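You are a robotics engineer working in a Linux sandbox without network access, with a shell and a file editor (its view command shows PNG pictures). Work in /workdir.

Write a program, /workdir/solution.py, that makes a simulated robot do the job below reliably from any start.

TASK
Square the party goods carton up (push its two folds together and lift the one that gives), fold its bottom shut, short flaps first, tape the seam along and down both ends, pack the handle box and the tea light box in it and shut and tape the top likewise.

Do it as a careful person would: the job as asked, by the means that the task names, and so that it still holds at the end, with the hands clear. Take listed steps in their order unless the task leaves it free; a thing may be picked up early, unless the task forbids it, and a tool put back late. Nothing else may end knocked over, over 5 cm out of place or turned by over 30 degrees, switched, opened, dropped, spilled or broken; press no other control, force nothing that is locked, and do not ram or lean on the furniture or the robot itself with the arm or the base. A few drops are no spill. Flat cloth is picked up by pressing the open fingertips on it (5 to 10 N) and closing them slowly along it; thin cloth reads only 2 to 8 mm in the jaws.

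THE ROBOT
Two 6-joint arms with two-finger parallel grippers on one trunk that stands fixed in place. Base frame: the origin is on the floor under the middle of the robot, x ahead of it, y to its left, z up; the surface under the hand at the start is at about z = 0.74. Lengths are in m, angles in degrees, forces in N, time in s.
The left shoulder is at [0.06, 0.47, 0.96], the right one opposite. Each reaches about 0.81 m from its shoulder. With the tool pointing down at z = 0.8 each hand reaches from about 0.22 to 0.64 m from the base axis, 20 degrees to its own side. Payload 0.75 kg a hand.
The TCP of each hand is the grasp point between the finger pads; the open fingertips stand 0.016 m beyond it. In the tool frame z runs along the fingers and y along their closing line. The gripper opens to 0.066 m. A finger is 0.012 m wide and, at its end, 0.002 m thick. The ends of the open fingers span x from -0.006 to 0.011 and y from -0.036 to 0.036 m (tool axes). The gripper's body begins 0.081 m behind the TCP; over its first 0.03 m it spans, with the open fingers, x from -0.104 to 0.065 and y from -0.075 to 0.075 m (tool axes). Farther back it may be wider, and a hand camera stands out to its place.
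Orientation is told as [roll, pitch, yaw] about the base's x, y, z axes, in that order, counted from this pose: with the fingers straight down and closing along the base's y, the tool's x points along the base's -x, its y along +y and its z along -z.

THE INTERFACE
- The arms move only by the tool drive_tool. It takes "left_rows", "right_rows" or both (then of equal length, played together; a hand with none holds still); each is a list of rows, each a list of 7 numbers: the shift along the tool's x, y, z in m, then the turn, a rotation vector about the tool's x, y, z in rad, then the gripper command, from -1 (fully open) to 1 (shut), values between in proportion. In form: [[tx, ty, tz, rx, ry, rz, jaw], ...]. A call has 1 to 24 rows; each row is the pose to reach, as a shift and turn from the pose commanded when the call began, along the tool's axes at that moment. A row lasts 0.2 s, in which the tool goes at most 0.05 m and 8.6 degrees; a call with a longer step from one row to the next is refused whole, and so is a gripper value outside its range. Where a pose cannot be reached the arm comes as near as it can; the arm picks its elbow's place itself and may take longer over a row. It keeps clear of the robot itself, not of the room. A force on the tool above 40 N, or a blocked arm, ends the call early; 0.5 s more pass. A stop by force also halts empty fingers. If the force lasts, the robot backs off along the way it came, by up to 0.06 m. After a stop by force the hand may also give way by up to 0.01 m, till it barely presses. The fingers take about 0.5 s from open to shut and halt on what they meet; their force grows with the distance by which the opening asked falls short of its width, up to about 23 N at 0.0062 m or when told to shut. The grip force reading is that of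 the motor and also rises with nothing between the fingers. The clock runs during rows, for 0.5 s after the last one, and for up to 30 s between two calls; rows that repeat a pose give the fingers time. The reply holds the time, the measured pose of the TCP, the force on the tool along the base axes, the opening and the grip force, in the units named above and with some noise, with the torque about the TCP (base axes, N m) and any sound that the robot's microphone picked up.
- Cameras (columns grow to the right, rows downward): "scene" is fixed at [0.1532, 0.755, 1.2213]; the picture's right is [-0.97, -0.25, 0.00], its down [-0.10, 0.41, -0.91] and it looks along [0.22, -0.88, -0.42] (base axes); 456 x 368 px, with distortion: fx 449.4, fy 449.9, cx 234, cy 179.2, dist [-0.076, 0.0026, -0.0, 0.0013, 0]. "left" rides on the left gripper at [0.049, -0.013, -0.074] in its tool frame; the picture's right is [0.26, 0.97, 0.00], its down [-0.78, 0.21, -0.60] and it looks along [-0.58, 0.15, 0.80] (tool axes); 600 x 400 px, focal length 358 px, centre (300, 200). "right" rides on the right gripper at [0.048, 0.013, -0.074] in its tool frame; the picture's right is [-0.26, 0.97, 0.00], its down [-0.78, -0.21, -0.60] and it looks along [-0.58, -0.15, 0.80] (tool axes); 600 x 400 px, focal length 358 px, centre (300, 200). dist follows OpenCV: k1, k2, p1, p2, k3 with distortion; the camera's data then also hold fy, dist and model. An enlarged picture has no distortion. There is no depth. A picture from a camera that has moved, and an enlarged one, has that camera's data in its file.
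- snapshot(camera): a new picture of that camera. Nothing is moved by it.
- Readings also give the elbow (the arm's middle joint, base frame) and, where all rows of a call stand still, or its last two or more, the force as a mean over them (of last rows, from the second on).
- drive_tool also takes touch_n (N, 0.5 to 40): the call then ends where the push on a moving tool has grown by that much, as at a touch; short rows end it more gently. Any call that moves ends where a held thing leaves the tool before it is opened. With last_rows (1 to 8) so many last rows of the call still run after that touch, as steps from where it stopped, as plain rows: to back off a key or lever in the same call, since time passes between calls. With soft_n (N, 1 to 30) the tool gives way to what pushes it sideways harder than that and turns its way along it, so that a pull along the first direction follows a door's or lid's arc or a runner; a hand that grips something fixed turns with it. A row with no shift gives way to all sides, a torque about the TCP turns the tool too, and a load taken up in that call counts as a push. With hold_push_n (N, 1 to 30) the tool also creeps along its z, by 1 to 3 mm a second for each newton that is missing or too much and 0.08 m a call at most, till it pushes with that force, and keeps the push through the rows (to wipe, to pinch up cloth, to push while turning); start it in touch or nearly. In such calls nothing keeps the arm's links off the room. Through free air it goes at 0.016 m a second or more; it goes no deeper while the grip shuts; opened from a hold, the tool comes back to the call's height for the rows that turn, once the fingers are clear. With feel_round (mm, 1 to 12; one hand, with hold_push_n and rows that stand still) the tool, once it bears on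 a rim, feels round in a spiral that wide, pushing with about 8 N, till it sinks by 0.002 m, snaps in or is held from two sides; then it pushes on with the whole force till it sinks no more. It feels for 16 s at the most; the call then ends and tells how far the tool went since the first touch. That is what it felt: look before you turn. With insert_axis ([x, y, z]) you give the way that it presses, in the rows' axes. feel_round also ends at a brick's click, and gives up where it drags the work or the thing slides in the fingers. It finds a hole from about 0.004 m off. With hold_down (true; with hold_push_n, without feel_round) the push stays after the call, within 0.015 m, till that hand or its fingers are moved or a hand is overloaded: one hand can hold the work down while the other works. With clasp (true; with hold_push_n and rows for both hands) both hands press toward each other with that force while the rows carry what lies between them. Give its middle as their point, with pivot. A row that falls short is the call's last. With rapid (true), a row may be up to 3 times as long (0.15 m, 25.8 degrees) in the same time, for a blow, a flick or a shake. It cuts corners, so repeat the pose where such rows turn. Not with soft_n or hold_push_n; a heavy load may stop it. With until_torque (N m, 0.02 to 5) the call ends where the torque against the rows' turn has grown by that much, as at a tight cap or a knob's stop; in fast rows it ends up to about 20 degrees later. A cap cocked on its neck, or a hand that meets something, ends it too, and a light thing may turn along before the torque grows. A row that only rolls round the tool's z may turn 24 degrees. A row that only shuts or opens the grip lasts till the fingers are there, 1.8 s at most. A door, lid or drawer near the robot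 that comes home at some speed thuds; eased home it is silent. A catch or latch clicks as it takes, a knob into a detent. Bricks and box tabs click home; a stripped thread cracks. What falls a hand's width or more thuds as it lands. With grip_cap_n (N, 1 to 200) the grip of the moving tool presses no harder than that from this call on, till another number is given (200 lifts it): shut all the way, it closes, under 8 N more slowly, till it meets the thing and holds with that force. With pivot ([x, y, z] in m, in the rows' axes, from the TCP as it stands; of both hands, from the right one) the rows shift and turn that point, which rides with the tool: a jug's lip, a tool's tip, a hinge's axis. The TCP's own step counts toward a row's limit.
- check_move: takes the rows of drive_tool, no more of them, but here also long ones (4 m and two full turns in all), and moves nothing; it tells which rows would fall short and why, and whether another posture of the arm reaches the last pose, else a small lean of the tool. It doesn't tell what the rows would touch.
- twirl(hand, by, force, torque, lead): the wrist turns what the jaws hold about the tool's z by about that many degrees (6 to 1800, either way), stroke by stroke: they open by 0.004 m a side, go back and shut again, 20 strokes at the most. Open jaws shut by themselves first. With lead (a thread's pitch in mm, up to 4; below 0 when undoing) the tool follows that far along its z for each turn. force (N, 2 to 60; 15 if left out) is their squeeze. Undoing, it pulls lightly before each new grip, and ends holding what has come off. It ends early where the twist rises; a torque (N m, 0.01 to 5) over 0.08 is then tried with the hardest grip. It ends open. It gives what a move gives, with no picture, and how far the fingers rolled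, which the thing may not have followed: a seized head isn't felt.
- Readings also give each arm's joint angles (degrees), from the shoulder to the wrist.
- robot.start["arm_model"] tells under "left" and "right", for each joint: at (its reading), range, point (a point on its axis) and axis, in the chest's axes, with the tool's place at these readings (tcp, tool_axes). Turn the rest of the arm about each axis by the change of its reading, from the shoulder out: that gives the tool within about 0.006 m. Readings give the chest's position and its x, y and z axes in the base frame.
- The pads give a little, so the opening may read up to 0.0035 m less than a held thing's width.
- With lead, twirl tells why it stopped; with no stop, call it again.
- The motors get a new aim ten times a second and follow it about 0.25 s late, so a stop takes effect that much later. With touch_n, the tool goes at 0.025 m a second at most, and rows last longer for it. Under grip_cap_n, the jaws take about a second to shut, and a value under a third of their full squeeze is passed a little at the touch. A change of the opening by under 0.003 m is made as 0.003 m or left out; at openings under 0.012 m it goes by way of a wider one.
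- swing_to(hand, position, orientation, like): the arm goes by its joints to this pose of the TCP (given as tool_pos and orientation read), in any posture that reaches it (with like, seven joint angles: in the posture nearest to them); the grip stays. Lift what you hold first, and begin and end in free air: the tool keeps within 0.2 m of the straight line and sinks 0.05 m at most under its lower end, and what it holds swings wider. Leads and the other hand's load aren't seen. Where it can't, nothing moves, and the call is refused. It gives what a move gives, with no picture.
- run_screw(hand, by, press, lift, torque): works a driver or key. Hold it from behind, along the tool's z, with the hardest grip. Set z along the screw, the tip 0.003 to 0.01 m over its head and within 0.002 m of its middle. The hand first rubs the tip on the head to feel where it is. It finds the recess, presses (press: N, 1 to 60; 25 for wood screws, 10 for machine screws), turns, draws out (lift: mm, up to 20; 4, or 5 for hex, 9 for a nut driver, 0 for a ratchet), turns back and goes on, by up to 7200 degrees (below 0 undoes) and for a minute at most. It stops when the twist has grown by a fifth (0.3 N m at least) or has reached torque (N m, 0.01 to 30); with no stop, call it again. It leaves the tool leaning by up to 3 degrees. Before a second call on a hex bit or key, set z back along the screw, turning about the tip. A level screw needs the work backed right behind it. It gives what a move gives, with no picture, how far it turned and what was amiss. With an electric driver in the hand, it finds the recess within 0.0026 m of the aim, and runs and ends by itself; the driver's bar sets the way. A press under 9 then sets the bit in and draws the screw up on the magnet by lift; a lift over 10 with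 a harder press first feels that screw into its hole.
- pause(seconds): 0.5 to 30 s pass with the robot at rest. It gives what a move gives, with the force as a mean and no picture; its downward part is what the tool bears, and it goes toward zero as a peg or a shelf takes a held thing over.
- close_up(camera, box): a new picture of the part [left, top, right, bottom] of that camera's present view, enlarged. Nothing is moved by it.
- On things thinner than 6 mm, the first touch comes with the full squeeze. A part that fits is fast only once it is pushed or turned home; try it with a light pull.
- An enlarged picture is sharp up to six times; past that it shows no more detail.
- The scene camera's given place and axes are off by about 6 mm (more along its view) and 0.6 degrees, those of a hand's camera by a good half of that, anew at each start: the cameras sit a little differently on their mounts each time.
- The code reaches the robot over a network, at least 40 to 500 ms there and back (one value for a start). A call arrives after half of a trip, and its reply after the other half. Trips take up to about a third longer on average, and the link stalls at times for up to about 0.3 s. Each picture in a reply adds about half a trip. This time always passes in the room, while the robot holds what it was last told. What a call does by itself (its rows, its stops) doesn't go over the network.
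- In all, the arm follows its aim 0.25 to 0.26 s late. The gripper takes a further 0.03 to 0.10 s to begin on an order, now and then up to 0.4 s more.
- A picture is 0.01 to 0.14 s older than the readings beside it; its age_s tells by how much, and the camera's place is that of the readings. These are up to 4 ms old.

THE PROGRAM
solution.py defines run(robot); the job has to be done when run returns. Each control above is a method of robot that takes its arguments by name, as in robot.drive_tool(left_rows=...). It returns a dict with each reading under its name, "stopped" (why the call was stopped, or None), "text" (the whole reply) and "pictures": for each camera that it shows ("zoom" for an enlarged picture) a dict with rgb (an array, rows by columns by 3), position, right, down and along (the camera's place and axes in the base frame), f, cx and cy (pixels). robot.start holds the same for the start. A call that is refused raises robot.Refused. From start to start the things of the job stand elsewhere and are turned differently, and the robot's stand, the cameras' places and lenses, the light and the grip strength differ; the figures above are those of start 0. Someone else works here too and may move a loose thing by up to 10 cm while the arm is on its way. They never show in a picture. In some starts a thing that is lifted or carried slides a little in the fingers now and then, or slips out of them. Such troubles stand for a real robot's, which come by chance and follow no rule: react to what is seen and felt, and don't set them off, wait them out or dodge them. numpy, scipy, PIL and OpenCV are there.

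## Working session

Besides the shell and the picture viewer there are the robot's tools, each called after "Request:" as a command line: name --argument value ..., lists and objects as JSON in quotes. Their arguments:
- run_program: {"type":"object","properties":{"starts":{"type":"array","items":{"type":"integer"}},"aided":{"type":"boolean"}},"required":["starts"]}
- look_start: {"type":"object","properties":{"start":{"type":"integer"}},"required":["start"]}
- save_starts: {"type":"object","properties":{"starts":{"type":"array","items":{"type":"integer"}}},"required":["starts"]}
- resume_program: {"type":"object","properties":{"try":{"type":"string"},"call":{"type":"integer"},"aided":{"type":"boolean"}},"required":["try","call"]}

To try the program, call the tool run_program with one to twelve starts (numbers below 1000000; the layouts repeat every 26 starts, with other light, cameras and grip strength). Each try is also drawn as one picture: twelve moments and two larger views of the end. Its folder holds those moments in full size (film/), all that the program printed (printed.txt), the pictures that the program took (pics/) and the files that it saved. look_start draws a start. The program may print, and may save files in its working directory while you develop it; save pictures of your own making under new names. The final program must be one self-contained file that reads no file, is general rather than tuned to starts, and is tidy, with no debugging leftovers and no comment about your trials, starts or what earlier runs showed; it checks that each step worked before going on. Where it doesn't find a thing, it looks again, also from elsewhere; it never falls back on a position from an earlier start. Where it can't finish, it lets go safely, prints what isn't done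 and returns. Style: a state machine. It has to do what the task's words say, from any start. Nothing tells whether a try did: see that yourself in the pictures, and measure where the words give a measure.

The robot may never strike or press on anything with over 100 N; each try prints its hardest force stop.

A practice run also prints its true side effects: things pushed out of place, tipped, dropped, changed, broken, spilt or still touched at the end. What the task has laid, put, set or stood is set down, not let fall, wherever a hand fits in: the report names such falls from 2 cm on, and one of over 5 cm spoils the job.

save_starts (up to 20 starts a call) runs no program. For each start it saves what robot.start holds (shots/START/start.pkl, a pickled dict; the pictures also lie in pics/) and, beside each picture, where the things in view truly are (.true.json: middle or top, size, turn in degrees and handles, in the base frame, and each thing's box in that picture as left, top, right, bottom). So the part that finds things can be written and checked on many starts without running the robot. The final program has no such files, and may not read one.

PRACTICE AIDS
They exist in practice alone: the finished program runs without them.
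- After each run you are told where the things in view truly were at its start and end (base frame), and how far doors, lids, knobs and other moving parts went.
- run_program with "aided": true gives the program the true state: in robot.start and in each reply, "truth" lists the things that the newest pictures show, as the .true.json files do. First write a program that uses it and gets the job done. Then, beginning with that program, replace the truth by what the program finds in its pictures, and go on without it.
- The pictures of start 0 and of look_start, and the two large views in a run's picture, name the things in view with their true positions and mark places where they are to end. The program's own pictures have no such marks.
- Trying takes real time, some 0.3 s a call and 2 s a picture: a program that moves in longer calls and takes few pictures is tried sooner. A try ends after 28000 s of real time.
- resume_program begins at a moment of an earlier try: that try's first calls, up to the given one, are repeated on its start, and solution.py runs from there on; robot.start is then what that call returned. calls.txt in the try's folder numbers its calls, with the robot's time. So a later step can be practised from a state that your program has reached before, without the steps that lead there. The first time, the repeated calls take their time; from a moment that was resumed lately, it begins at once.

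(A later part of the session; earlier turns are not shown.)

```bash
cd /workdir && cat src/b_eyes.py
```

```text
# ---------------------------------------------------------------------------- pictures

# Each colour as (log red/green, log blue/green) from grey, and how far it spreads along and across that.
COLOURS = {"mat": ((-0.25, -0.24), 0.10, 0.08), "card": ((0.22, -0.38), 0.11, 0.08), "tape": ((0.42, -0.88), 0.2, 0.1),
           "orange": ((0.74, -0.85), 0.3, 0.11), "purple": ((0.38, 0.62), 0.25, 0.12), "blue": ((-0.5, 0.38), 0.22, 0.12),
           "grey": ((0.03, -0.01), 0.09, 0.08)}


def colour_shares(rgb):
    """How much each pixel looks like each colour, with grey split into "light" and "dark", as on the robot."""
    level = np.log(cv2.GaussianBlur(rgb.astype(np.float32), (0, 0), 0.7) + 4)
    chroma = level[..., [0, 2]] - level[..., [1]]
    greys = chroma[(np.linalg.norm(chroma, axis=2) < 0.16) & (level[..., 1] > 3.2)]
    chroma = chroma - (np.median(greys, axis=0) if len(greys) > 500 else 0)
    fits = {}
    for name, (centre, along, across) in COLOURS.items():
        a, b = unit(centre)
        offset = (chroma - centre) @ np.array([[a / along, -b / across], [b / along, a / across]])
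        fits[name] = (1 + (offset ** 2).sum(axis=2) / 4) ** -4
    total = sum(fits.values()) / np.clip((level.max(axis=2) - 2.6) / 0.5, 1e-6, 1)
    shares = {name: (fit / total).astype(np.float32) for name, fit in fits.items()}
    grey, light = shares.pop("grey"), np.clip((level[..., 1] - 4.65) / 0.3, 0, 1)
    return dict(shares, light=grey * light, dark=grey * (1 - light))


class View:
    """A picture with its camera. A hand's camera is truly turned by some degrees about that hand."""

    def __init__(self, picture, hand_position=None):
        self.position = vec(*picture["position"])
        self.axes = np.array([picture[axis] for axis in ("right", "down", "along")], float).T
        self.focal = vec(picture["f"], picture.get("fy", picture["f"]))
        self.centre = vec(picture["cx"], picture["cy"]) - 0.5
        self.rgb = np.ascontiguousarray(picture["rgb"])
        if picture.get("dist") is not None:
            matrix = np.block([[np.diag(self.focal), self.centre[:, None]], [UP]])
            self.rgb = cv2.undistort(self.rgb, matrix, vec(*picture["dist"]))
        self.on_hand = hand_position is not None
        self.pivot = hand_position if self.on_hand else self.position
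        turn, shift = (math.radians(3), 0.005) if self.on_hand else (math.radians(0.45), 0.005)
        self.slack = vec(turn, turn, turn, shift, shift, shift, 0.6)
        self.shares = colour_shares(self.rgb)
        self.clear = np.ones(self.rgb.shape[:2], np.float32)

    def camera(self, correction=None):
        """The camera's place and axes; a correction holds a turn, a shift and the swelling of outlines."""
        if correction is None:
            return self.position, self.axes
        turn = turned(correction[:3])
        return self.pivot + turn @ (self.position - self.pivot) + correction[3:6], turn @ self.axes

    def pinned(self, correction, shift):
        """This view with its camera corrected, and then free only to shift by about so much."""
        view = copy.copy(self)
        view.position, view.axes = self.camera(correction)
        view.on_hand, view.slack = False, vec(1e-4, 1e-4, 1e-4, shift, shift, shift, 0.5)
        return view

    def project(self, points, correction=None):
        position, axes = self.camera(correction)
        local = (points - position) @ axes
        return np.where(local[..., 2:] > 0.02, local[..., :2] / np.maximum(local[..., 2:], 0.02), 9) * self.focal + self.centre

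    def rays(self, pixels, correction=None):
        position, axes = self.camera(correction)
        flat = (pixels - self.centre) / self.focal
        return position, np.concatenate([flat, np.ones_like(flat[..., :1])], axis=-1) @ axes.T

    def covers(self, faces, pixels, correction):
        """Which of the pixels show one of the faces."""
        position, rays = self.rays(pixels, correction)
        normals = np.cross(faces[:, 1], faces[:, 2])
        duals = np.linalg.inv(np.stack([faces[:, 1], faces[:, 2], normals], axis=-1))
        start, step = np.einsum("fij,fj->fi", duals, position - faces[:, 0]), np.einsum("fij,nj->nfi", duals, rays)
        depth = -start[:, 2] / np.where(np.abs(step[..., 2]) > 1e-9, step[..., 2], 1e-9)
        inside = np.abs(start[:, :2] + depth[..., None] * step[..., :2] - 0.5).max(axis=2) <= 0.5
        return (inside & (depth > 0)).any(axis=1)

    def evidence(self, colours):
        """How much each pixel speaks for a thing, by the weights in colours; other colours speak against it."""
        others = sum(share for name, share in self.shares.items() if name not in colours)
        return (sum(weight * self.shares[name] for name, weight in colours.items())
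                - cv2.morphologyEx(others, cv2.MORPH_OPEN, np.ones((5, 5))))


def sample(image, pixels):
    """The image's values at the pixels, with 0 outside it."""
    return ndimage.map_coordinates(image, [pixels[..., 1], pixels[..., 0]], order=1, cval=0.0)


# ---------------------------------------------------------------------------- models of the things

# A model gives, for its own measures, a thing's faces in its own frame: each as a corner and two edges.
Model = namedtuple("Model", "faces colours")


def cuboid(low, high):
    low, edges = vec(*low), np.diag(vec(*high) - vec(*low))
    return [(low + far * edges[i], edges[i - 1], edges[i - 2]) for i in range(3) for far in (0, 1)]


def drum(x, y, radius, low, high):
    rim = [vec(x, y, high) + radius * heading(angle) for angle in range(0, 361, 30)]
    return ([(a, b - a, (low - high) * UP) for a, b in zip(rim, rim[1:])]
            + [(rim[i], rim[i + 1] - rim[i], rim[i + 7] - rim[i]) for i in range(6)])


def box_model(name):
    length, width, height = BOX_SIZES[name]
    faces = cuboid((-length / 2, -width / 2, TABLE), (length / 2, width / 2, TABLE + height))
    return Model(lambda: faces, {BOX_COLOURS[name]: 1, "dark": 0.3, "light": 0, "tape": 0})


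def gun_faces():
    return drum(0, 0, 0.0535, TABLE + 0.005, TABLE + 0.053) + cuboid((-0.188, -0.0365, TABLE + 0.013),
                                                                     (-0.062, -0.0165, TABLE + 0.045))


def finger_faces(length):
    """The ends of the open fingers, in the tool's frame."""
    return [(vec(-0.0016, side * 0.033, 0.016), vec(0.0102, 0, 0), length * vec(x, side * y, -1))
            for side in (-1, 1) for x, y in ((0.208, 0.423), (0.3, 0), (-0.171, 0))]


def tape_faces():
    """The gun's tape, from the roll to round the roller."""
    low = GUN_ROLLER[2] - TAPE_WIDTH / 2
    route = [vec(0.047, 0.025, low)] + [vec(*GUN_ROLLER[:2], low) + ROLLER_RADIUS * heading(angle)
                                        for angle in range(-150, 31, 45)]
    return [(a, b - a, TAPE_WIDTH * UP) for a, b in zip(route, route[1:])]


def moved(faces, origin, axes):
    faces = np.array(faces) @ axes.T
    faces[:, 0] += origin
    return faces


def tube_faces(opening):
    """The carton on its front wall, opened by an angle; flat, it is the blank."""
    corner, length = vec(0.1225, -FLAP - WALL / 2, TABLE + 0.002), vec(0, 2 * FLAP + WALL, 0)
    long, short = vec(-0.245, 0, 0), vec(-0.173 * cosd(opening), 0, 0.173 * sind(opening) + 0.003)
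    return [(corner, long, length), (corner, short, length), (corner + short, long, length),
            (corner + long, short, length)]


def standing_faces(end, skew, left, right, near, far):
    """The standing carton, out of square by skew, with its upper flaps folded in by these angles."""
    along, across = vec(HALF_LENGTH - 0.001, 0, 0), (HALF_WIDTH - 0.001) * heading(90 + skew)
    corners = [a * along + b * across for a, b in ((1, -1), (1, 1), (-1, 1), (-1, -1), (1, -1))]
    faces = [(corners[0] + TABLE * UP, -2 * along, 2 * across)] if end == "top" else []
    for a, b, angle, lift in zip(corners, corners[1:], (left, near, right, far), (0, BOARD) * 2):
        hinge, inward = a + (RIM[end] + lift) * UP, np.cross(UP, unit(b - a))
        faces += [(hinge, b - a, (TABLE - hinge[2]) * UP),
                  (hinge, b - a, FLAP * (cosd(angle) * UP + sind(angle) * inward))]
    return faces


GUN_MODEL = Model(gun_faces, dict(blue=1, tape=1, orange=1, card=0, dark=0))
CARD = dict(card=1, tape=1, orange=0, dark=0)


def placed(model, values):
    """The model's faces in the base frame; values holds x, y, yaw and the model's own measures."""
    return moved(model.faces(*values[3:]), vec(*values[:2], 0), rot_z(values[2]))


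def spots(faces, index, shares):
    return faces[index, 0] + np.einsum("ni,nij->nj", shares, faces[index, 1:])


# ---------------------------------------------------------------------------- fitting models to pictures

Fit = namedtuple("Fit", "values spread support edges corrections")


def search(model, views, xs, ys, yaws, measures=((),)):
    """Of all these places and measures, those at which most of the model falls on its colours.

    A hand's camera is allowed to see the model somewhat off, as far as it may be turned.
    """
    step, middle = xs[1] - xs[0], vec(xs.mean(), ys.mean(), TABLE)
    maps, allowances = [], []
    for view in views:
        distance = np.linalg.norm(middle - view.position)
        maps.append(cv2.GaussianBlur(view.evidence(model.colours), (0, 0),
                                     0.3 * step * view.focal[0] / distance))
        offsets = np.mgrid[-6:7, -6:7] * step / (view.slack[0] * distance + view.slack[3])
        allowances.append(-0.03 * (offsets ** 2).sum(axis=0))
    shifts = np.stack(np.meshgrid(xs, ys, [0], indexing="ij"), axis=-1)
    random, best = np.random.default_rng(0), (-np.inf, None)
    for own in measures:
        faces = np.array(model.faces(*own))
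        ends = np.cumsum(np.linalg.norm(np.cross(faces[:, 1], faces[:, 2]), axis=1))
        points = spots(faces, np.searchsorted(ends, np.linspace(0, ends[-1], 200)), random.beta(0.7, 0.7, (200, 2)))
        for yaw in yaws:
            cloud = shifts + points @ rot_z(yaw).T
            scores = sum(ndimage.grey_dilation(sample(image, view.project(cloud)).mean(axis=2), structure=allowance)
                         for view, image, allowance in zip(views, maps, allowances))
            if scores.max() > best[0]:
                best = scores.max(), vec(*shifts.reshape(-1, 3)[scores.argmax(), :2], yaw, *own)
    return best[1]


def aim(view, faces, evidence):
    """The correction that turns a hand's camera so that the faces fall on their colours."""
    if not view.on_hand:
        return np.zeros(7)
    cell, span = 4, 11
    coarse = cv2.resize(evidence, None, fx=1 / cell, fy=1 / cell, interpolation=cv2.INTER_AREA)
    rows, columns = np.mgrid[-span:coarse.shape[0] + span, -span:coarse.shape[1] + span]
    pixels = np.stack([columns, rows], axis=-1).reshape(-1, 2) * cell + (cell - 1) / 2
    mask = view.covers(faces, pixels, None).reshape(rows.shape).astype(np.float32)
    scores = cv2.matchTemplate(mask, coarse, cv2.TM_CCORR) / (mask.sum() + 20)
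    offsets = np.mgrid[span:-span - 1:-1, span:-span - 1:-1] * cell
    down, right = offsets.reshape(2, -1)[:, (scores - 0.15 * (offsets ** 2).sum(axis=0) / (span * cell) ** 2).argmax()]
    return np.concatenate([view.axes @ vec(down, -right, 0) / view.focal[0], np.zeros(4)])


def edge_spots(faces, spacing):
    """Points along all the faces' edges: the face, the shares of its two edges, and which edge it follows."""
    found = [(index, np.roll((share, far), edge), edge) for index, face in enumerate(faces) for edge in (0, 1)
             for count in [math.ceil(np.linalg.norm(face[1 + edge]) / spacing)]
             for share in (np.arange(count) + 0.5) / count for far in (0, 1)]
    return [np.array(column) for column in zip(*found)]


def find_outline(view, evidence, faces, edges, correction, reach):
    """Follows the model's outline and looks across it, reach pixels each way, for where the colours end.

    Returns the points on the outline, their outward normals, how far out the colours end, and whether
    that was seen sharply. Where the thing is hidden, only a bound is known, and the offset is what breaks it.
    """
    index, shares, edge = edges
    points = spots(faces, index, shares)
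    pixels = view.project(points, correction)
    tangents = view.project(points + 0.01 * faces[index, 1 + edge], correction) - pixels
    normals = tangents[:, ::-1] * (1, -1) / (np.linalg.norm(tangents, axis=1, keepdims=True) + 1e-9)
    side = (view.covers(faces, pixels - 1.5 * normals, correction).astype(int)
            - view.covers(faces, pixels + 1.5 * normals, correction))
    keep = np.flatnonzero((side != 0) & np.all((pixels > 2) & (pixels < vec(*evidence.shape[::-1]) - 3), axis=1))
    normals = normals[keep] * side[keep, None]
    steps = np.linspace(-reach, reach, 41)
    profiles = sample(evidence, pixels[keep, None] + (steps[:, None] + correction[6]) * normals[:, None])
    sums = (np.cumsum(profiles, axis=1) - profiles / 2) * (steps[1] - steps[0])
    near_best = sums >= sums.max(axis=1, keepdims=True) - 0.35
    inner, outer = steps[near_best.argmax(axis=1)], steps[40 - near_best[:, ::-1].argmax(axis=1)]
    sharp = (outer - inner < 3.5) & (inner > -reach) & (outer < reach)
    return keep, normals, np.where(sharp, (inner + outer) / 2, np.clip(0, inner, outer)), sharp


def fit(model, views, start, slack, reaches=(24, 24, 16, 12, 8, 8, 6, 6, 6)):
    """Moves the model, and the cameras within their slack, till its outline lies on that in the views."""
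    maps = [view.evidence(model.colours) for view in views]
    faces = placed(model, start)
    edges = edge_spots(faces, np.ptp(faces[:, 0], axis=0).max() / 35)
    count = len(start)
    slacks = np.concatenate([slack] + [view.slack for view in views])
    expected = np.concatenate([start, np.zeros(7 * len(views))])
    state = np.concatenate([start] + [aim(view, faces, image) for view, image in zip(views, maps)])
    for reach in reaches:
        faces = placed(model, state[:count])
        nudged = [placed(model, state[:count] + 0.01 * nudge) for nudge in np.diag(slack)]
        normal, pull, agreeing, telling = np.eye(len(state)), (expected - state) / slacks, [], []
        for number, (view, image) in enumerate(zip(views, maps)):
            own = slice(count + 7 * number, count + 7 * number + 7)
            scale = max(1, 0.3 / np.linalg.norm(faces[:, 0].mean(axis=0) - view.position))
            keep, normals, offsets, sharp = find_outline(view, image, faces, edges, state[own], reach * scale)
            normals, offsets = normals / scale, offsets / scale
            index, shares = edges[0][keep], edges[1][keep]
            points = spots(faces, index, shares)
            tried = ([view.project(spots(other, index, shares), state[own]) for other in nudged]
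                     + [view.project(points, state[own] + 0.01 * nudge) for nudge in np.diag(view.slack)])
            slopes = ((np.array(tried) - view.project(points, state[own])) * normals).sum(axis=2).T / 0.01
            slopes[:, -1] = view.slack[-1]
            rows = np.zeros((len(keep), len(state)))
            rows[:, :count], rows[:, own] = slopes[:, :count], slopes[:, count:]
            used = sharp | (offsets != 0)
            weights = used * np.clip(1 - (offsets / (0.8 * reach)) ** 2, 0, 1) ** 2 * 12 / reach / (10 + used.sum() / 15)
            normal += rows.T @ (weights[:, None] * rows)
            pull += rows.T @ (weights * offsets)
            agreeing.append(np.sum(sharp & (np.abs(offsets) < 2.5)))
            telling.append(np.sum(sharp | (np.abs(offsets) >= 2.5)))
        state = state + slacks * np.linalg.solve(normal, pull)
    spread = slack * np.sqrt(np.diag(np.linalg.inv(normal))[:count])
    return Fit(state[:count], spread, sum(agreeing) / (sum(telling) + 5), agreeing, state[count:].reshape(-1, 7))


def around(value, span, step):
    return value + step * np.arange(-round(span / step), round(span / step) + 1)


ALONGS, ACROSSES = around(0, 0.12, 0.001), around(0, 0.075, 0.0005)


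def from_above(view, image, carton, z):
    """The part of the image that shows the carton's top, in rows along the seam and columns across it."""
    grid = np.stack(np.meshgrid(ALONGS, ACROSSES, [z], indexing="ij"), axis=-1)[:, :, 0]
    return sample(image, view.project(carton.point() + grid @ rot_z(carton.yaw).T))


def darkness(view, carton, z, size):
    """How much darker the carton's top is in marks of up to this size than around them."""
    level = np.log(from_above(view, view.rgb[..., 0].astype(np.float32), carton, z) + 4)
    return (ndimage.grey_closing(level, size) - level) * from_above(view, view.clear, carton, z)


def on_seam(view, carton, z):
    """The view with its camera moved so that the seam, bare or taped, lies where it should."""
    tape = from_above(view, view.shares["tape"], carton, z)
    band = 3 * ndimage.uniform_filter1d(tape, 96, axis=1) - 2 * ndimage.uniform_filter1d(tape, 144, axis=1)
    marks = np.minimum(darkness(view, carton, z, (1, 15)), 0.5) + 0.2 * band

    def strength(line):
        columns = (line[0] + sind(line[1]) * ALONGS - ACROSSES[0]) / 0.0005
        return sample(marks, np.stack([columns, np.arange(len(ALONGS))], axis=-1)).mean()

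    shift, turn = max(itertools.product(around(0, 0.02, 0.0005), around(0, 6, 0.3)), key=strength)
    print("      seam %.0f %.1f %.2f" % (shift * 1e3, turn, strength((shift, turn))))
    if strength((shift, turn)) < 0.07:
        raise Unseen("the seam is not seen")
    seen, view = Place(*carton.point(0, shift)[:2], carton.yaw + turn), copy.copy(view)
    view.position, view.axes = carton.point(*seen.local(view.position)), rot_z(-turn) @ view.axes
    return view


def sunk_edge(views, found, end, flap):
    """How sharply all the views show a short flap's free edge at or below the rim, against the carton's dark inside."""
    levels = [np.log(view.rgb.astype(np.float32) + 8).transpose(2, 0, 1) for view in views]

    def steps(angle):
        faces = standing_faces(end, found.values[3], angle, angle, 0, 0)
        hinge, length, width = moved(faces, vec(*found.values[:2], 0), rot_z(found.values[2]))[4 * flap - 7]
        for view, channels, correction in zip(views, levels, found.corrections):
            pixels = view.project(hinge + width + np.linspace(0.2, 0.8, 12)[:, None] * length, correction)
            across = 3 * unit((pixels[-1] - pixels[0])[::-1] * (1, -1))
            yield np.linalg.norm([np.median(sample(level, pixels + across) - sample(level, pixels - across))
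                                  for level in channels])

    return max(min(steps(angle)) for angle in range(81, 121, 2))


Standing = namedtuple("Standing", "place skew short_flaps long_flaps")

# How far the short and the long flaps are folded in at the stages of shutting one end.
UPRIGHT, BROKEN, CREASED, AJAR, SPRUNG, CLOSED = (0, 0), (32, 0), (95, 0), (92, 25), (90, 50), (90, 90)


class Eyes:
    """Finds the things in fresh pictures."""

    def __init__(self, arms):
        self.arms = arms
        self.mounts = {hand: [] for hand in HANDS}

    def look(self, cameras=HANDS + ("scene",)):
        views = []
        for camera in cameras:
            picture = self.arms.call("snapshot", camera=camera)["pictures"][camera]
            views.append(self.hand_view(camera, picture) if camera in HANDS else View(picture))
        return views

    def hand_view(self, hand, picture):
        """The open fingers in the first pictures show how far the camera sits off its given place."""
        pose, mounts = self.arms.pose(hand), self.mounts[hand]
        view = View(picture, pose.p)
        if len(mounts) < 5 and self.arms.width(hand) > 0.065:
            fingers = Model(lambda: moved(finger_faces(0.03), pose.p, pose.R), dict(dark=1))
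            found = fit(fingers, [view.pinned(None, 0.004)], np.zeros(3), vec(1e-6, 1e-6, 1e-4))
            if found.support > 0.5:
                mounts.append(found.corrections[0, 3:6] @ pose.R)
        if mounts:
            view.position = view.position + pose.R @ np.median(mounts, axis=0)
        for corner, one, other in moved(finger_faces(0.05), pose.p, pose.R):
            outline = view.project(corner + np.array([0 * one, one, one + other, other])).astype(np.int32)
            cv2.fillConvexPoly(view.clear, outline, 0)
        view.clear = cv2.erode(view.clear, np.ones((17, 17)))
        return view

    @staticmethod
    def locate(name, model, views, starts, slack=(0.03, 0.03, 12), least=0.5, **options):
        """The best fit from these starts, if it is a good one."""
        found = max((fit(model, views, start, vec(*slack), **options) for start in starts), key=lambda one: one.support)
        if found.support < least or sum(found.edges) < 25 or found.spread[:2].max() > 0.015:
            raise Unseen(f"the {name} is not seen")
        return found

    def gun(self):
        views = self.look(("right", "scene"))
        start = search(GUN_MODEL, views, around(0.5, 0.26, 0.015), around(-0.6, 0.26, 0.015), around(12, 60, 10))
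        return Place(*self.locate("tape gun", GUN_MODEL, views, [start]).values)

    def gun_below(self, prior):
        views = self.look(("right",))
        start = search(GUN_MODEL, views, around(prior.x, 0.03, 0.006), around(prior.y, 0.03, 0.006), [prior.yaw])
        return Place(*self.locate("tape gun", GUN_MODEL, views, [start]).values)

    def boxes(self, names, cameras=HANDS + ("scene",)):
        views, places = self.look(cameras), {}
        for name in names:
            model = box_model(name)
            start = search(model, views, around(0.46, 0.28, 0.015), around(0.16, 0.32, 0.015), range(-90, 90, 15))
            places[name] = Place(*self.locate(name, model, views, [start]).values)
        return places

    def box_below(self, name, prior):
        model, views = box_model(name), self.look(("left",))
        start = search(model, views, around(prior.x, 0.04, 0.005), around(prior.y, 0.04, 0.005), around(prior.yaw, 12, 6))
        return Place(*self.locate(name, model, views, [start]).values)

    def packed(self, name, carton):
        """Whether the left hand, from above, sees the box's colour in the carton."""
        (view,), (length, width, height) = self.look(("left",)), BOX_SIZES[name]
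        patches = cv2.morphologyEx(np.float32(view.shares[BOX_COLOURS[name]] > 0.6), cv2.MORPH_OPEN, np.ones((5, 5)))
        area = from_above(view, patches, carton, TABLE + 2 * BOARD + height).sum() * 0.001 * 0.0005
        print("      colour area", round(area / (length * width), 2))
        return area > 0.2 * length * width

    def fit_lying(self, views, flat):
        model = Model(tube_faces, CARD)
        start = search(model, views, around(0.42, 0.2, 0.02), around(-0.12, 0.26, 0.02), around(90, 42, 7),
                       [(2,)] if flat else [(2,), (30,), (55,), (76,)])
        return self.locate("carton", model, views, [start], (0.03, 0.03, 12, 0.5 if flat else 15))

    def fit_standing(self, views, prior, end, stages):
        model = Model(lambda *own: standing_faces(end, *own), CARD)
        starts = [search(model, views, around(prior.x, 0.14, 0.014), around(prior.y, 0.14, 0.014),
                         around(prior.yaw, 40, 8), [(0, short, short, long, long)]) for short, long in stages]
        return self.locate("carton", model, views, starts, (0.03, 0.03, 12, 6, 25, 25, 10, 10))

    def lying(self, flat):
        """The carton on its side: the middle of the wall that it lies on, and how far it is open."""
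        values = self.fit_lying(self.look(), flat).values
        return Place(*values[:3]), values[3]

    def standing(self, prior, end, stages, cameras=HANDS + ("scene",)):
        """The standing carton, which is at one of the stages, with how far it is out of square and its flaps' angles."""
        values = self.fit_standing(self.look(cameras), prior, end, stages).values
        return Standing(Place(*values[:3]), values[3], values[4:6], values[6:])

    def short_flaps(self, prior, end):
        """The standing carton, and whether both its short flaps stay down."""
        views = self.look()
        found = self.fit_standing(views, prior, end, (BROKEN, CREASED))
        print("      sunk", [round(sunk_edge(views[:2], found, end, flap), 2) for flap in (0, 1)])
        return Place(*found.values[:3]), all(sunk_edge(views[:2], found, end, flap) > 0.3 for flap in (0, 1))

    def stands(self, prior):
        """Whether the opened carton looks more like standing on its end than like lying on its side."""
        views, supports = self.look(), {}
        with contextlib.suppress(Unseen):
            found = self.fit_standing(views, prior, "bottom", [UPRIGHT])
            supports[True] = found.support - 0.005 * np.abs(found.values[4:]).max()
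        with contextlib.suppress(Unseen):
            supports[False] = self.fit_lying(views, False).support
        if not supports:
            raise Unseen("the carton is not seen")
        return max(supports, key=supports.get)

    def shut(self, prior, end, cameras):
        """The shut carton, and the left hand's view of it with the camera set right by the seam."""
        model, views = Model(lambda: standing_faces(end, 0, 90, 90, 90, 90), CARD), self.look(cameras)
        found = self.locate("carton", model, views, [vec(*prior)], (0.012, 0.012, 2), least=0.3)
        carton = Place(*found.values)
        return carton, on_seam(views[0].pinned(found.corrections[0], 1e-4), carton, TOP[end])

    def roller(self, prior, end, guess):
        """The shut carton and the held gun's roller, as the left hand sees them from astride the seam."""
        carton, view = self.shut(prior, end, ("left", "scene"))
        hand = self.arms.pose("right")

        def held(swing, slide, nod):
            axes = hand.R @ rot_y(swing - 90) @ rot_z(nod) @ rot_x(180)
            return hand.p[2] * UP - axes @ (GUN_GRIP - vec(slide, 0, 0)), axes

        model = Model(lambda *own: moved(tape_faces(), *held(*own)), dict(tape=1, orange=1, card=-0.5, dark=0))
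        swing = math.degrees(math.atan2(guess[0], guess[2]))
        start = search(model, [view], around(hand.p[0], 0.004, 0.004), around(hand.p[1], 0.004, 0.004), [0],
                       itertools.product(around(swing, 30, 2), around(0.005, 0.036, 0.009), [0]))
        values = self.locate("roller", model, [view], [vec(*hand.p[:2], *start[2:])], (0.004, 0.004, 1e-4, 10, 0.015, 3),
                             reaches=(16, 12, 12, 8, 8, 6, 6)).values
        origin, axes = held(*values[3:])
        return carton, vec(*values[:2], 0) + origin + axes @ GUN_ROLLER

    def roller_on_top(self, prior, end, guess):
        """How far along and across the seam the roller is, by its black end as seen from the left."""
        carton, view = self.shut(prior, end, ("left",))
        dark = darkness(view, carton, TOP[end], (25, 50)) > 0.8
        window = (np.abs(ALONGS - guess) < 0.04) & (np.abs(ALONGS) < 0.1)
        rows, columns = np.nonzero(dark & window[:, None] & (np.abs(ACROSSES) > 0.003) & (ACROSSES > -0.066))
        if len(rows) < 40:
            raise Unseen("the roller is not seen")
        last = np.argsort(columns)[:20]
        return vec(ALONGS[rows[last]].mean(), ACROSSES[columns[last]].mean() + ROLLER_END)

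    def bare_seam(self, prior, end):
        """The shut carton, and how much of its seam has no tape on it."""
        carton, view = self.shut(prior, end, ("left",))
        seam = np.ix_(np.abs(ALONGS) < 0.112, np.abs(ACROSSES) < 0.018)
        tape, clear = (from_above(view, image, carton, TOP[end])[seam].mean(axis=1)
                       for image in (view.shares["tape"] + view.shares["orange"], view.clear))
        covered = tape > 0.4
        return carton, 0.001 * np.sum(~covered & (clear > 0.9))
```

```bash
cd /workdir && cat src/z_dev.py && cat build.py && cat sub.py && cat vt.py
```

```text
# ---------------------------------------------------------------------------- DEV ONLY
import pickle, os, traceback
np.set_printoptions(precision=4, suppress=True, linewidth=170)
SEEN = dict(truth={}, fresh=[], pictures={}, fits=[])
mm = lambda v: "(" + " ".join("%.0f" % (x * 1e3) for x in v) + ")"
show = lambda p: "(%.0f %.0f %.1f)" % (p[0] * 1e3, p[1] * 1e3, p[2])


def off(p, t, period=360):
    return "" if t is None else "err(%.0f %.0f %.1f)" % ((p[0] - t[0]) * 1e3, (p[1] - t[1]) * 1e3, wrap(p[2] - t[2], period))


def true_middle():
    t = SEEN["truth"]
    if "carton" not in SEEN["fresh"] or "carton back wall" not in SEEN["fresh"]:
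        return Place(*t["carton inside top"]["centre"][:2], t["carton inside top"]["yaw"]) if "carton inside top" in SEEN["fresh"] else None
    c = (vec(*t["carton"]["centre"]) + vec(*t["carton back wall"]["centre"])) / 2
    return Place(c[0], c[1], t["carton"]["yaw"])


def true_roller(hand):
    g = SEEN["truth"]["blue tape gun"]
    h = vec(*g["handles"][0]); d = unit(vec(*g["centre"]) - h)
    y = -unit(hand.R[:, 1] - d * (hand.R[:, 1] @ d)); a = math.degrees(math.atan2(0.017, 0.0935))
    return h + 0.235 * (d * cosd(a) - y * sind(a)) - 0.0335 * (y * cosd(a) + d * sind(a))


def describe(kind, result, args, arms):
    t = {k: v for k, v in SEEN["truth"].items() if k in SEEN["fresh"]}
    flaps = " ".join("".join(w[0] for w in k.split()[1:]) + "=%.0f" % v["now"] for k, v in sorted(t.items()) if "now" in v and "carton" in k and abs(v["now"]) > 1.5 and ("wall" not in k or "left" in k))
    thing = lambda n, add=0: (*t[n]["centre"][:2], t[n]["yaw"] + add) if n in t else None
    if kind.startswith("gun"):
        g = t.get("blue tape gun")
        return show(result) + off(result, g and (*Place(*g["handles"][0][:2], g["yaw"]).point(0.13, 0.0265)[:2], g["yaw"]))
    if kind == "boxes": return " ".join(n[0] + show(p) + off(p, thing(n), 180) for n, p in result.items())
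    if kind == "box_below": return args[0][0] + show(result) + off(result, thing(args[0]), 180)
    if kind == "lying": return show(result[0]) + off(result[0], thing("carton", 180)) + " open %.0f " % result[1] + flaps
    if kind == "standing": return show(result.place) + off(result.place, true_middle(), 180) + " skew %.0f short %s long %s | " % (result.skew, result.short_flaps.round(), result.long_flaps.round()) + flaps
    if kind == "short_flaps": return show(result[0]) + off(result[0], true_middle(), 180) + " %s | " % result[1] + flaps
    if kind == "roller":
        c, r = result; tc = true_middle(); hand = arms.pose("right")
        text = show(c) + off(c, tc, 180) + " at " + mm(c.local(r)) + " hand " + mm((r - hand.p) @ hand.R)
        if tc and "blue tape gun" in t: text += " err " + mm(c.local(r) - tc._replace(yaw=c.yaw + wrap(tc.yaw - c.yaw, 180)).local(true_roller(hand)))
        return text
    if kind == "roller_on_top":
        tc = true_middle()
        return mm(result) + (" true " + mm(tc._replace(yaw=args[0].yaw + wrap(tc.yaw - args[0].yaw, 180)).local(true_roller(arms.pose("right")))[:2]) if tc and "blue tape gun" in t else "")
    return str(result)


def logged(kind):
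    plain_method = getattr(Eyes, kind)
    def method(self, *args, **options):
        SEEN.update(fresh=[], pictures={}, fits=[]); mounts = copy.deepcopy(self.mounts); text = "UNSEEN"
        try:
            result = plain_method(self, *args, **options)
            try: text = describe(kind, result, args, self.arms)
            except Exception as e: text = repr(e)
            return result
        finally:
            print("   [%d] %s %s sup %s" % (self.arms.count, kind, text, " ".join(SEEN["fits"])))
            pickle.dump(dict(kind=kind, call=self.arms.count, pictures=SEEN["pictures"], truth=SEEN["truth"], fresh=SEEN["fresh"], mounts=mounts,
                             hands={h: tuple(self.arms.pose(h, self.arms.width(h))) for h in HANDS}, args=[plain(a) for a in args], options=options),
                        open("look_%03d_%s.pkl" % (self.arms.count, kind), "wb"))
    setattr(Eyes, kind, method)
for kind in [k for k in vars(Eyes) if not k.startswith("_") and k not in ("look", "hand_view", "locate", "shut", "fit_lying", "fit_standing")]: logged(kind)
_fit = fit
def fit(model, views, start, slack, **options):
    found = _fit(model, views, start, slack, **options)
    if slack[0] > 1e-5: SEEN["fits"].append("%.2f" % found.support)
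    return found


_call = Arms.call
Arms.count = 0
def _counted(self, tool, **arguments):
    self.count += 1
    reply = _call(self, tool, **arguments)
    if tool == "snapshot":
        SEEN["pictures"][arguments["camera"]] = reply["pictures"][arguments["camera"]]
        for thing in reply.get("truth") or []:
            name = thing["name"].replace("party goods ", "")
            SEEN["truth"][name] = thing; SEEN["fresh"].append(name)
    return reply
Arms.call = _counted
def spy(arms, camera=None):
    if not (camera or DEV.get("spy")): return ""
    t = {x["name"].replace("party goods ", ""): x for x in arms.call("snapshot", camera=camera or DEV["spy"]).get("truth") or []}
    if "carton" not in t or "carton back wall" not in t: return str([(k, v["now"]) for k, v in t.items() if "wall" in k])
    c = (vec(*t["carton"]["centre"]) + vec(*t["carton back wall"]["centre"])) / 2
    return "C %s %s %s lw %s" % (np.round(c * 1e3).astype(int), t["carton"]["yaw"], t["carton"].get("tilt"), [t.get("carton " + k, {}).get("now") for k in ("left wall", "left bottom flap", "right bottom flap", "left top flap")])
_drive = Arms.drive
def _traced(self, rows, options):
    try:
        _drive(self, rows, options)
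    finally:
        where = [f for f in traceback.extract_stack() if f.filename.endswith("solution.py") and f.name not in ("run", "drive", "move", "_traced", "both", "swing", "settle", "grip", "go", "_go", "press")][-1]
        f = lambda v, k=1: "(" + " ".join("%.0f" % (x * k) for x in v) + ")"
        heard = " ".join(line[6:] for line in self.readings["text"].splitlines() if line.startswith("heard"))
        with open("trace.txt", "a") as out:
            print("[%d] %s:%d" % (self.count, where.name, where.lineno), *["%s %s d%s F%s w%.0f" % (h[0], f(self.tip(h), 1e3), f(self.tip(h) - rows[h][-1].p - rows[h][-1].R @ TIP, 1e3), f(self.readings[h + "_wrist_force"]), self.width(h) * 1e3) for h in rows], self.readings["stopped"] or "", heard, spy(self), file=out)
Arms.drive = _traced
_plain_go = Taping.go
def _go(self, along, z, lean):
    torque = _plain_go(self, along, z, lean); arms = self.arms; hand = arms.pose("right"); carton = self.carton
    heard = " ".join(line[6:] for line in arms.readings["text"].splitlines() if line.startswith("heard")); true = ""
    if DEV.get("roller"):
        SEEN["fresh"] = []; arms.call("snapshot", camera="right"); arms.call("snapshot", camera=DEV["roller"])
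        if true_middle(): SEEN["middle"] = true_middle()._replace(yaw=carton.yaw + wrap(true_middle().yaw - carton.yaw, 180))
        carton = SEEN.get("middle", carton)
        g = SEEN["truth"]["blue tape gun"]; d = carton.local(vec(*g["handles"][0])) - carton.local(true_roller(hand))
        true = "true" + "*" * ("middle" in SEEN) + mm(carton.local(true_roller(hand) - TOP[self.end] * UP)) + " lean %.0f" % math.degrees(math.atan2(d[0], d[2])) + " C" + show(carton) + " F" + mm(arms.force("right") @ rot_z(carton.yaw) / 1e3)
    print("[%d]" % arms.count, mm((along, z, lean / 1e3)), "side %.0f" % (self.trim[1] * 1e3), "read", mm(self.read()), "est", mm(self.where()), true, "T%.2f" % torque, "w%.1f" % (arms.width("right") * 1e3), heard, file=open("tape.txt", "a"))
    return torque
Taping.go = _go


def plain(v):
    if isinstance(v, (Place, Pose, Grasp)): return ("@", type(v).__name__, tuple(v))
    if isinstance(v, Taping): return ("#", data(v))
    if type(v) is dict: return {k: plain(x) for k, x in v.items()}
    if type(v) is tuple: return tuple(plain(x) for x in v)
    return v


def unplain(v, job=None):
    if isinstance(v, tuple) and v and isinstance(v[0], str) and v[0] == "@": return globals()[v[1]](*v[2])
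    if isinstance(v, tuple) and v and isinstance(v[0], str) and v[0] == "#":
        t = Taping(job.arms, job.eyes, None, None); vars(t).update(unplain(v[1])); return t
    if type(v) is dict: return {k: unplain(x, job) for k, x in v.items()}
    if type(v) is tuple: return tuple(unplain(x, job) for x in v)
    return v


def data(o):
    return {k: plain(v) for k, v in vars(o).items() if k not in ("robot", "readings", "arms", "eyes", "work", "box_work", "gun_work")}


_init = Trouble.__init__
def _where(self, *args):
    _init(self, *args)
    if not isinstance(self, Unseen): print("   !!", args, [(f.name, f.lineno) for f in traceback.extract_stack() if f.filename.endswith("solution.py") and not f.name.startswith("_") and f.name not in ("run", "step", "move", "both")])
Trouble.__init__ = _where
_print = print
def print(*args, **options):
    """Everything goes to log.txt; the reply gets only states and troubles."""
    if "file" in options: return _print(*args, **options)
    with open("log.txt", "a") as out: _print(*args, file=out)
    if DEV.get("loud") or not str(args[0]).startswith((" ", "==", "span", "flap", "gave", "park", "pack lag")): _print(*args)


def run(robot):
    job = Job(robot)
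    parts = dict(job=job, arms=job.arms, eyes=job.eyes, gun=job.gun_work, box=job.box_work)
    if DEV.get("resume"):
        import glob
        saved = pickle.load(open(glob.glob("/workdir/runs/%s*/at_%03d_*.pkl" % DEV["resume"])[0], "rb"))
        for k, o in parts.items(): vars(o).update(unplain(saved.get(k, {}), job))
        vars(job).pop("creasings", None); job.state = DEV.get("state", saved["state"]); vars(job).pop("to_pack", None); job.done |= set(DEV.get("done", ()))
        job.arms.call("pause", seconds=0.5)
    if DEV.get("exp"):
        return experiment(job)
    count = troubles = 0
    while job.state and count < DEV.get("states", 150):
        count += 1
        print("== [%d] %s %s t=%.0f" % (job.arms.count, job.end, job.state, job.arms.readings["time_s"]))
        pickle.dump(dict(state=job.state, **{k: data(o) for k, o in parts.items()}), open("at_%03d_%s.pkl" % (job.arms.count, job.state), "wb"))
        if job.state == DEV.get("until") and count > 1: break
        if job.state == "recover":
            for h in HANDS: print("  ", h, job.arms.pose(h).p, job.arms.readings[h + "_joint angles"], job.arms.readings[h + "_wrist_force"], job.arms.width(h))
            troubles += 1
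            if troubles > DEV.get("troubles", 2): break
        job.step()
    print("END", job.end, job.state, [step for step in STEPS if step not in job.done])
"""python3 build.py [final] [k=v ...]"""
import sys,glob
args=sys.argv[1:]
parts=sorted(glob.glob('/workdir/src/[a-y]_*.py'))
s=''.join(open(p).read() for p in parts)
if 'final' not in args:
    dev={a.split('=')[0]:eval(a.split('=',1)[1]) for a in args}
    s+='\n\nDEV = %r\n'%dev+open('/workdir/src/z_dev.py').read()
    if dev.get('exp'): s+=open('/workdir/src/zz_exp.py').read()
open('/workdir/solution.py','w').write(s)
import os; os.chdir('/workdir')
F=dict(a='src/a_base.py',b='src/b_eyes.py',c='src/c_hands.py',d='src/d_boxes.py',e='src/e_gun.py',f='src/f_job.py',z='src/z_dev.py')
def sub(p,old,new):
    p=F.get(p,p); s=open(p).read(); assert s.count(old)>=1,(p,old); open(p,'w').write(s.replace(old,new))
def between(p,a,b,new):
    p=F.get(p,p); s=open(p).read(); i=s.index(a); j=s.index(b,i) if b else len(s); open(p,'w').write(s[:i]+new+s[j:])
import sys,time; sys.path.insert(0,'/workdir')
from looks import *
exec(open('/workdir/src/a_base.py').read()+open('/workdir/src/b_eyes.py').read())
np.set_printoptions(precision=3,suppress=True,linewidth=200)
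def views_of(d,cams=('left','right','scene')):
    return [View(d['pictures'][c], vec(*d['hands'][c][0]) if c!='scene' else None) for c in cams if c in d['pictures']]
PAL=dict(mat=(0,160,0),card=(200,160,110),tape=(255,200,0),orange=(255,80,0),purple=(170,0,255),blue=(0,90,255),light=(255,255,255),dark=(40,40,40))
def classes(v): return sum(s[...,None]*np.array(PAL[k]) for k,s in v.shares.items())
def overlay(v,model,values,corr,crop=True):
    faces=placed(model,values); edges=edge_spots(faces,np.ptp(faces[:, 0], axis=0).max()/60)
    keep,n,off,sharp=find_outline(v,v.evidence(model.colours),faces,edges,corr,6)
    px=v.project(spots(faces,edges[0][keep],edges[1][keep]),corr)
    im=cv2.resize(np.clip((v.rgb/255)**0.7*255,0,255).astype(np.uint8),None,fx=3,fy=3,interpolation=cv2.INTER_CUBIC)
    for p,o,s in zip(px,off,sharp):
        cv2.circle(im,tuple(int(x) for x in p*3+1.5),2,(0,255,255) if s and abs(o)<2.5 else (255,0,0) if abs(o)>=2.5 else (255,255,255),-1)
    if crop and len(px):
        c=(px.min(0)+px.max(0))/2*3; h=max(np.ptp(px,axis=0).max()*3*0.6,90)
        im=cv2.getRectSubPix(im,(int(2*h),int(1.6*h)),tuple(float(x) for x in c))
    return im
def true_standing(d,near):
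    t=d['truth']
    if 'carton' not in d['fresh'] or 'carton back wall' not in d['fresh']: return None
    c=(vec(*t['carton']['centre'])+vec(*t['carton back wall']['centre']))/2
    return vec(c[0],c[1],near+wrap(t['carton']['yaw']-near,180))
class Replay(Eyes):
    def __init__(self,d):
        class A:
            def pose(s,h): return Pose(*d['hands'][h])
            def width(s,h): return d['hands'][h][2]
            def call(s,tool,camera): return dict(pictures=d['pictures'])
        Eyes.__init__(self,A()); self.d=d; self.last=[]
        if 'mounts' in d: self.mounts=copy.deepcopy(d['mounts'])
    def look(self,cameras=('left','right','scene')): self.V=Eyes.look(self,[c for c in cameras if c in self.d['pictures']]); return self.V
    def locate(self,name,model,views,starts,slack=(0.03,0.03,12),least=0,**k):
        F=[fit(model,views,s,vec(*slack),**k) for s in starts]; i=int(np.argmax([f.support for f in F])); self.all=F
        self.last.append((model,views,starts[i],F[i])); return F[i]
    def again(self):
        d=self.d; return getattr(self,d['kind'])(*[Place(*a[2]) if isinstance(a,tuple) and len(a)==3 and isinstance(a[0],str) and a[0]=='@' else a for a in d['args']],**d['options'])
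    def info(self,i=-1):
        m,V,s,f=self.last[i]
        return 'sup %.2f %s spr %s rot %s sw %s ds %s'%(f.support,[int(x) for x in f.edges],(f.spread[:3]*(1e3,1e3,1)).round(1),np.degrees(np.linalg.norm(f.corrections[:,:3],axis=1)).round(1),f.corrections[:,6].round(1),((f.values-s)[:3]*(1e3,1e3,1)).round(0))
    def pics(self,i=-1):
        m,V,s,f=self.last[i]; return [(overlay(v,m,f.values,c),self.d['file']) for v,c in zip(V,f.corrections)]
def err(p,t,period=360): return '%5.1f %5.1f %5.1f'%((p[0]-t[0])*1e3,(p[1]-t[1])*1e3,wrap(p[2]-t[2],period))
def true_gun(d):
    if 'blue tape gun' not in d['truth']: return (0,0,0)
    g=d['truth']['blue tape gun']; return (*Place(*g["handles"][0][:2], g["yaw"]).point(0.13, 0.0265)[:2], g["yaw"])
def true_of(d,n,add=0): t=d['truth'][n]; return (*t['centre'][:2],t['yaw']+add)
def true_roller(d):
    g = d['truth']["blue tape gun"]; hand = Pose(*d['hands']['right'])
    h = vec(*g["handles"][0]); dd = unit(vec(*g["centre"]) - h)
    y = -unit(hand.R[:, 1] - dd * (hand.R[:, 1] @ dd)); a = math.degrees(math.atan2(0.017, 0.0935))
    return h + 0.235 * (dd * cosd(a) - y * sind(a)) - 0.0335 * (y * cosd(a) + dd * sind(a))
```

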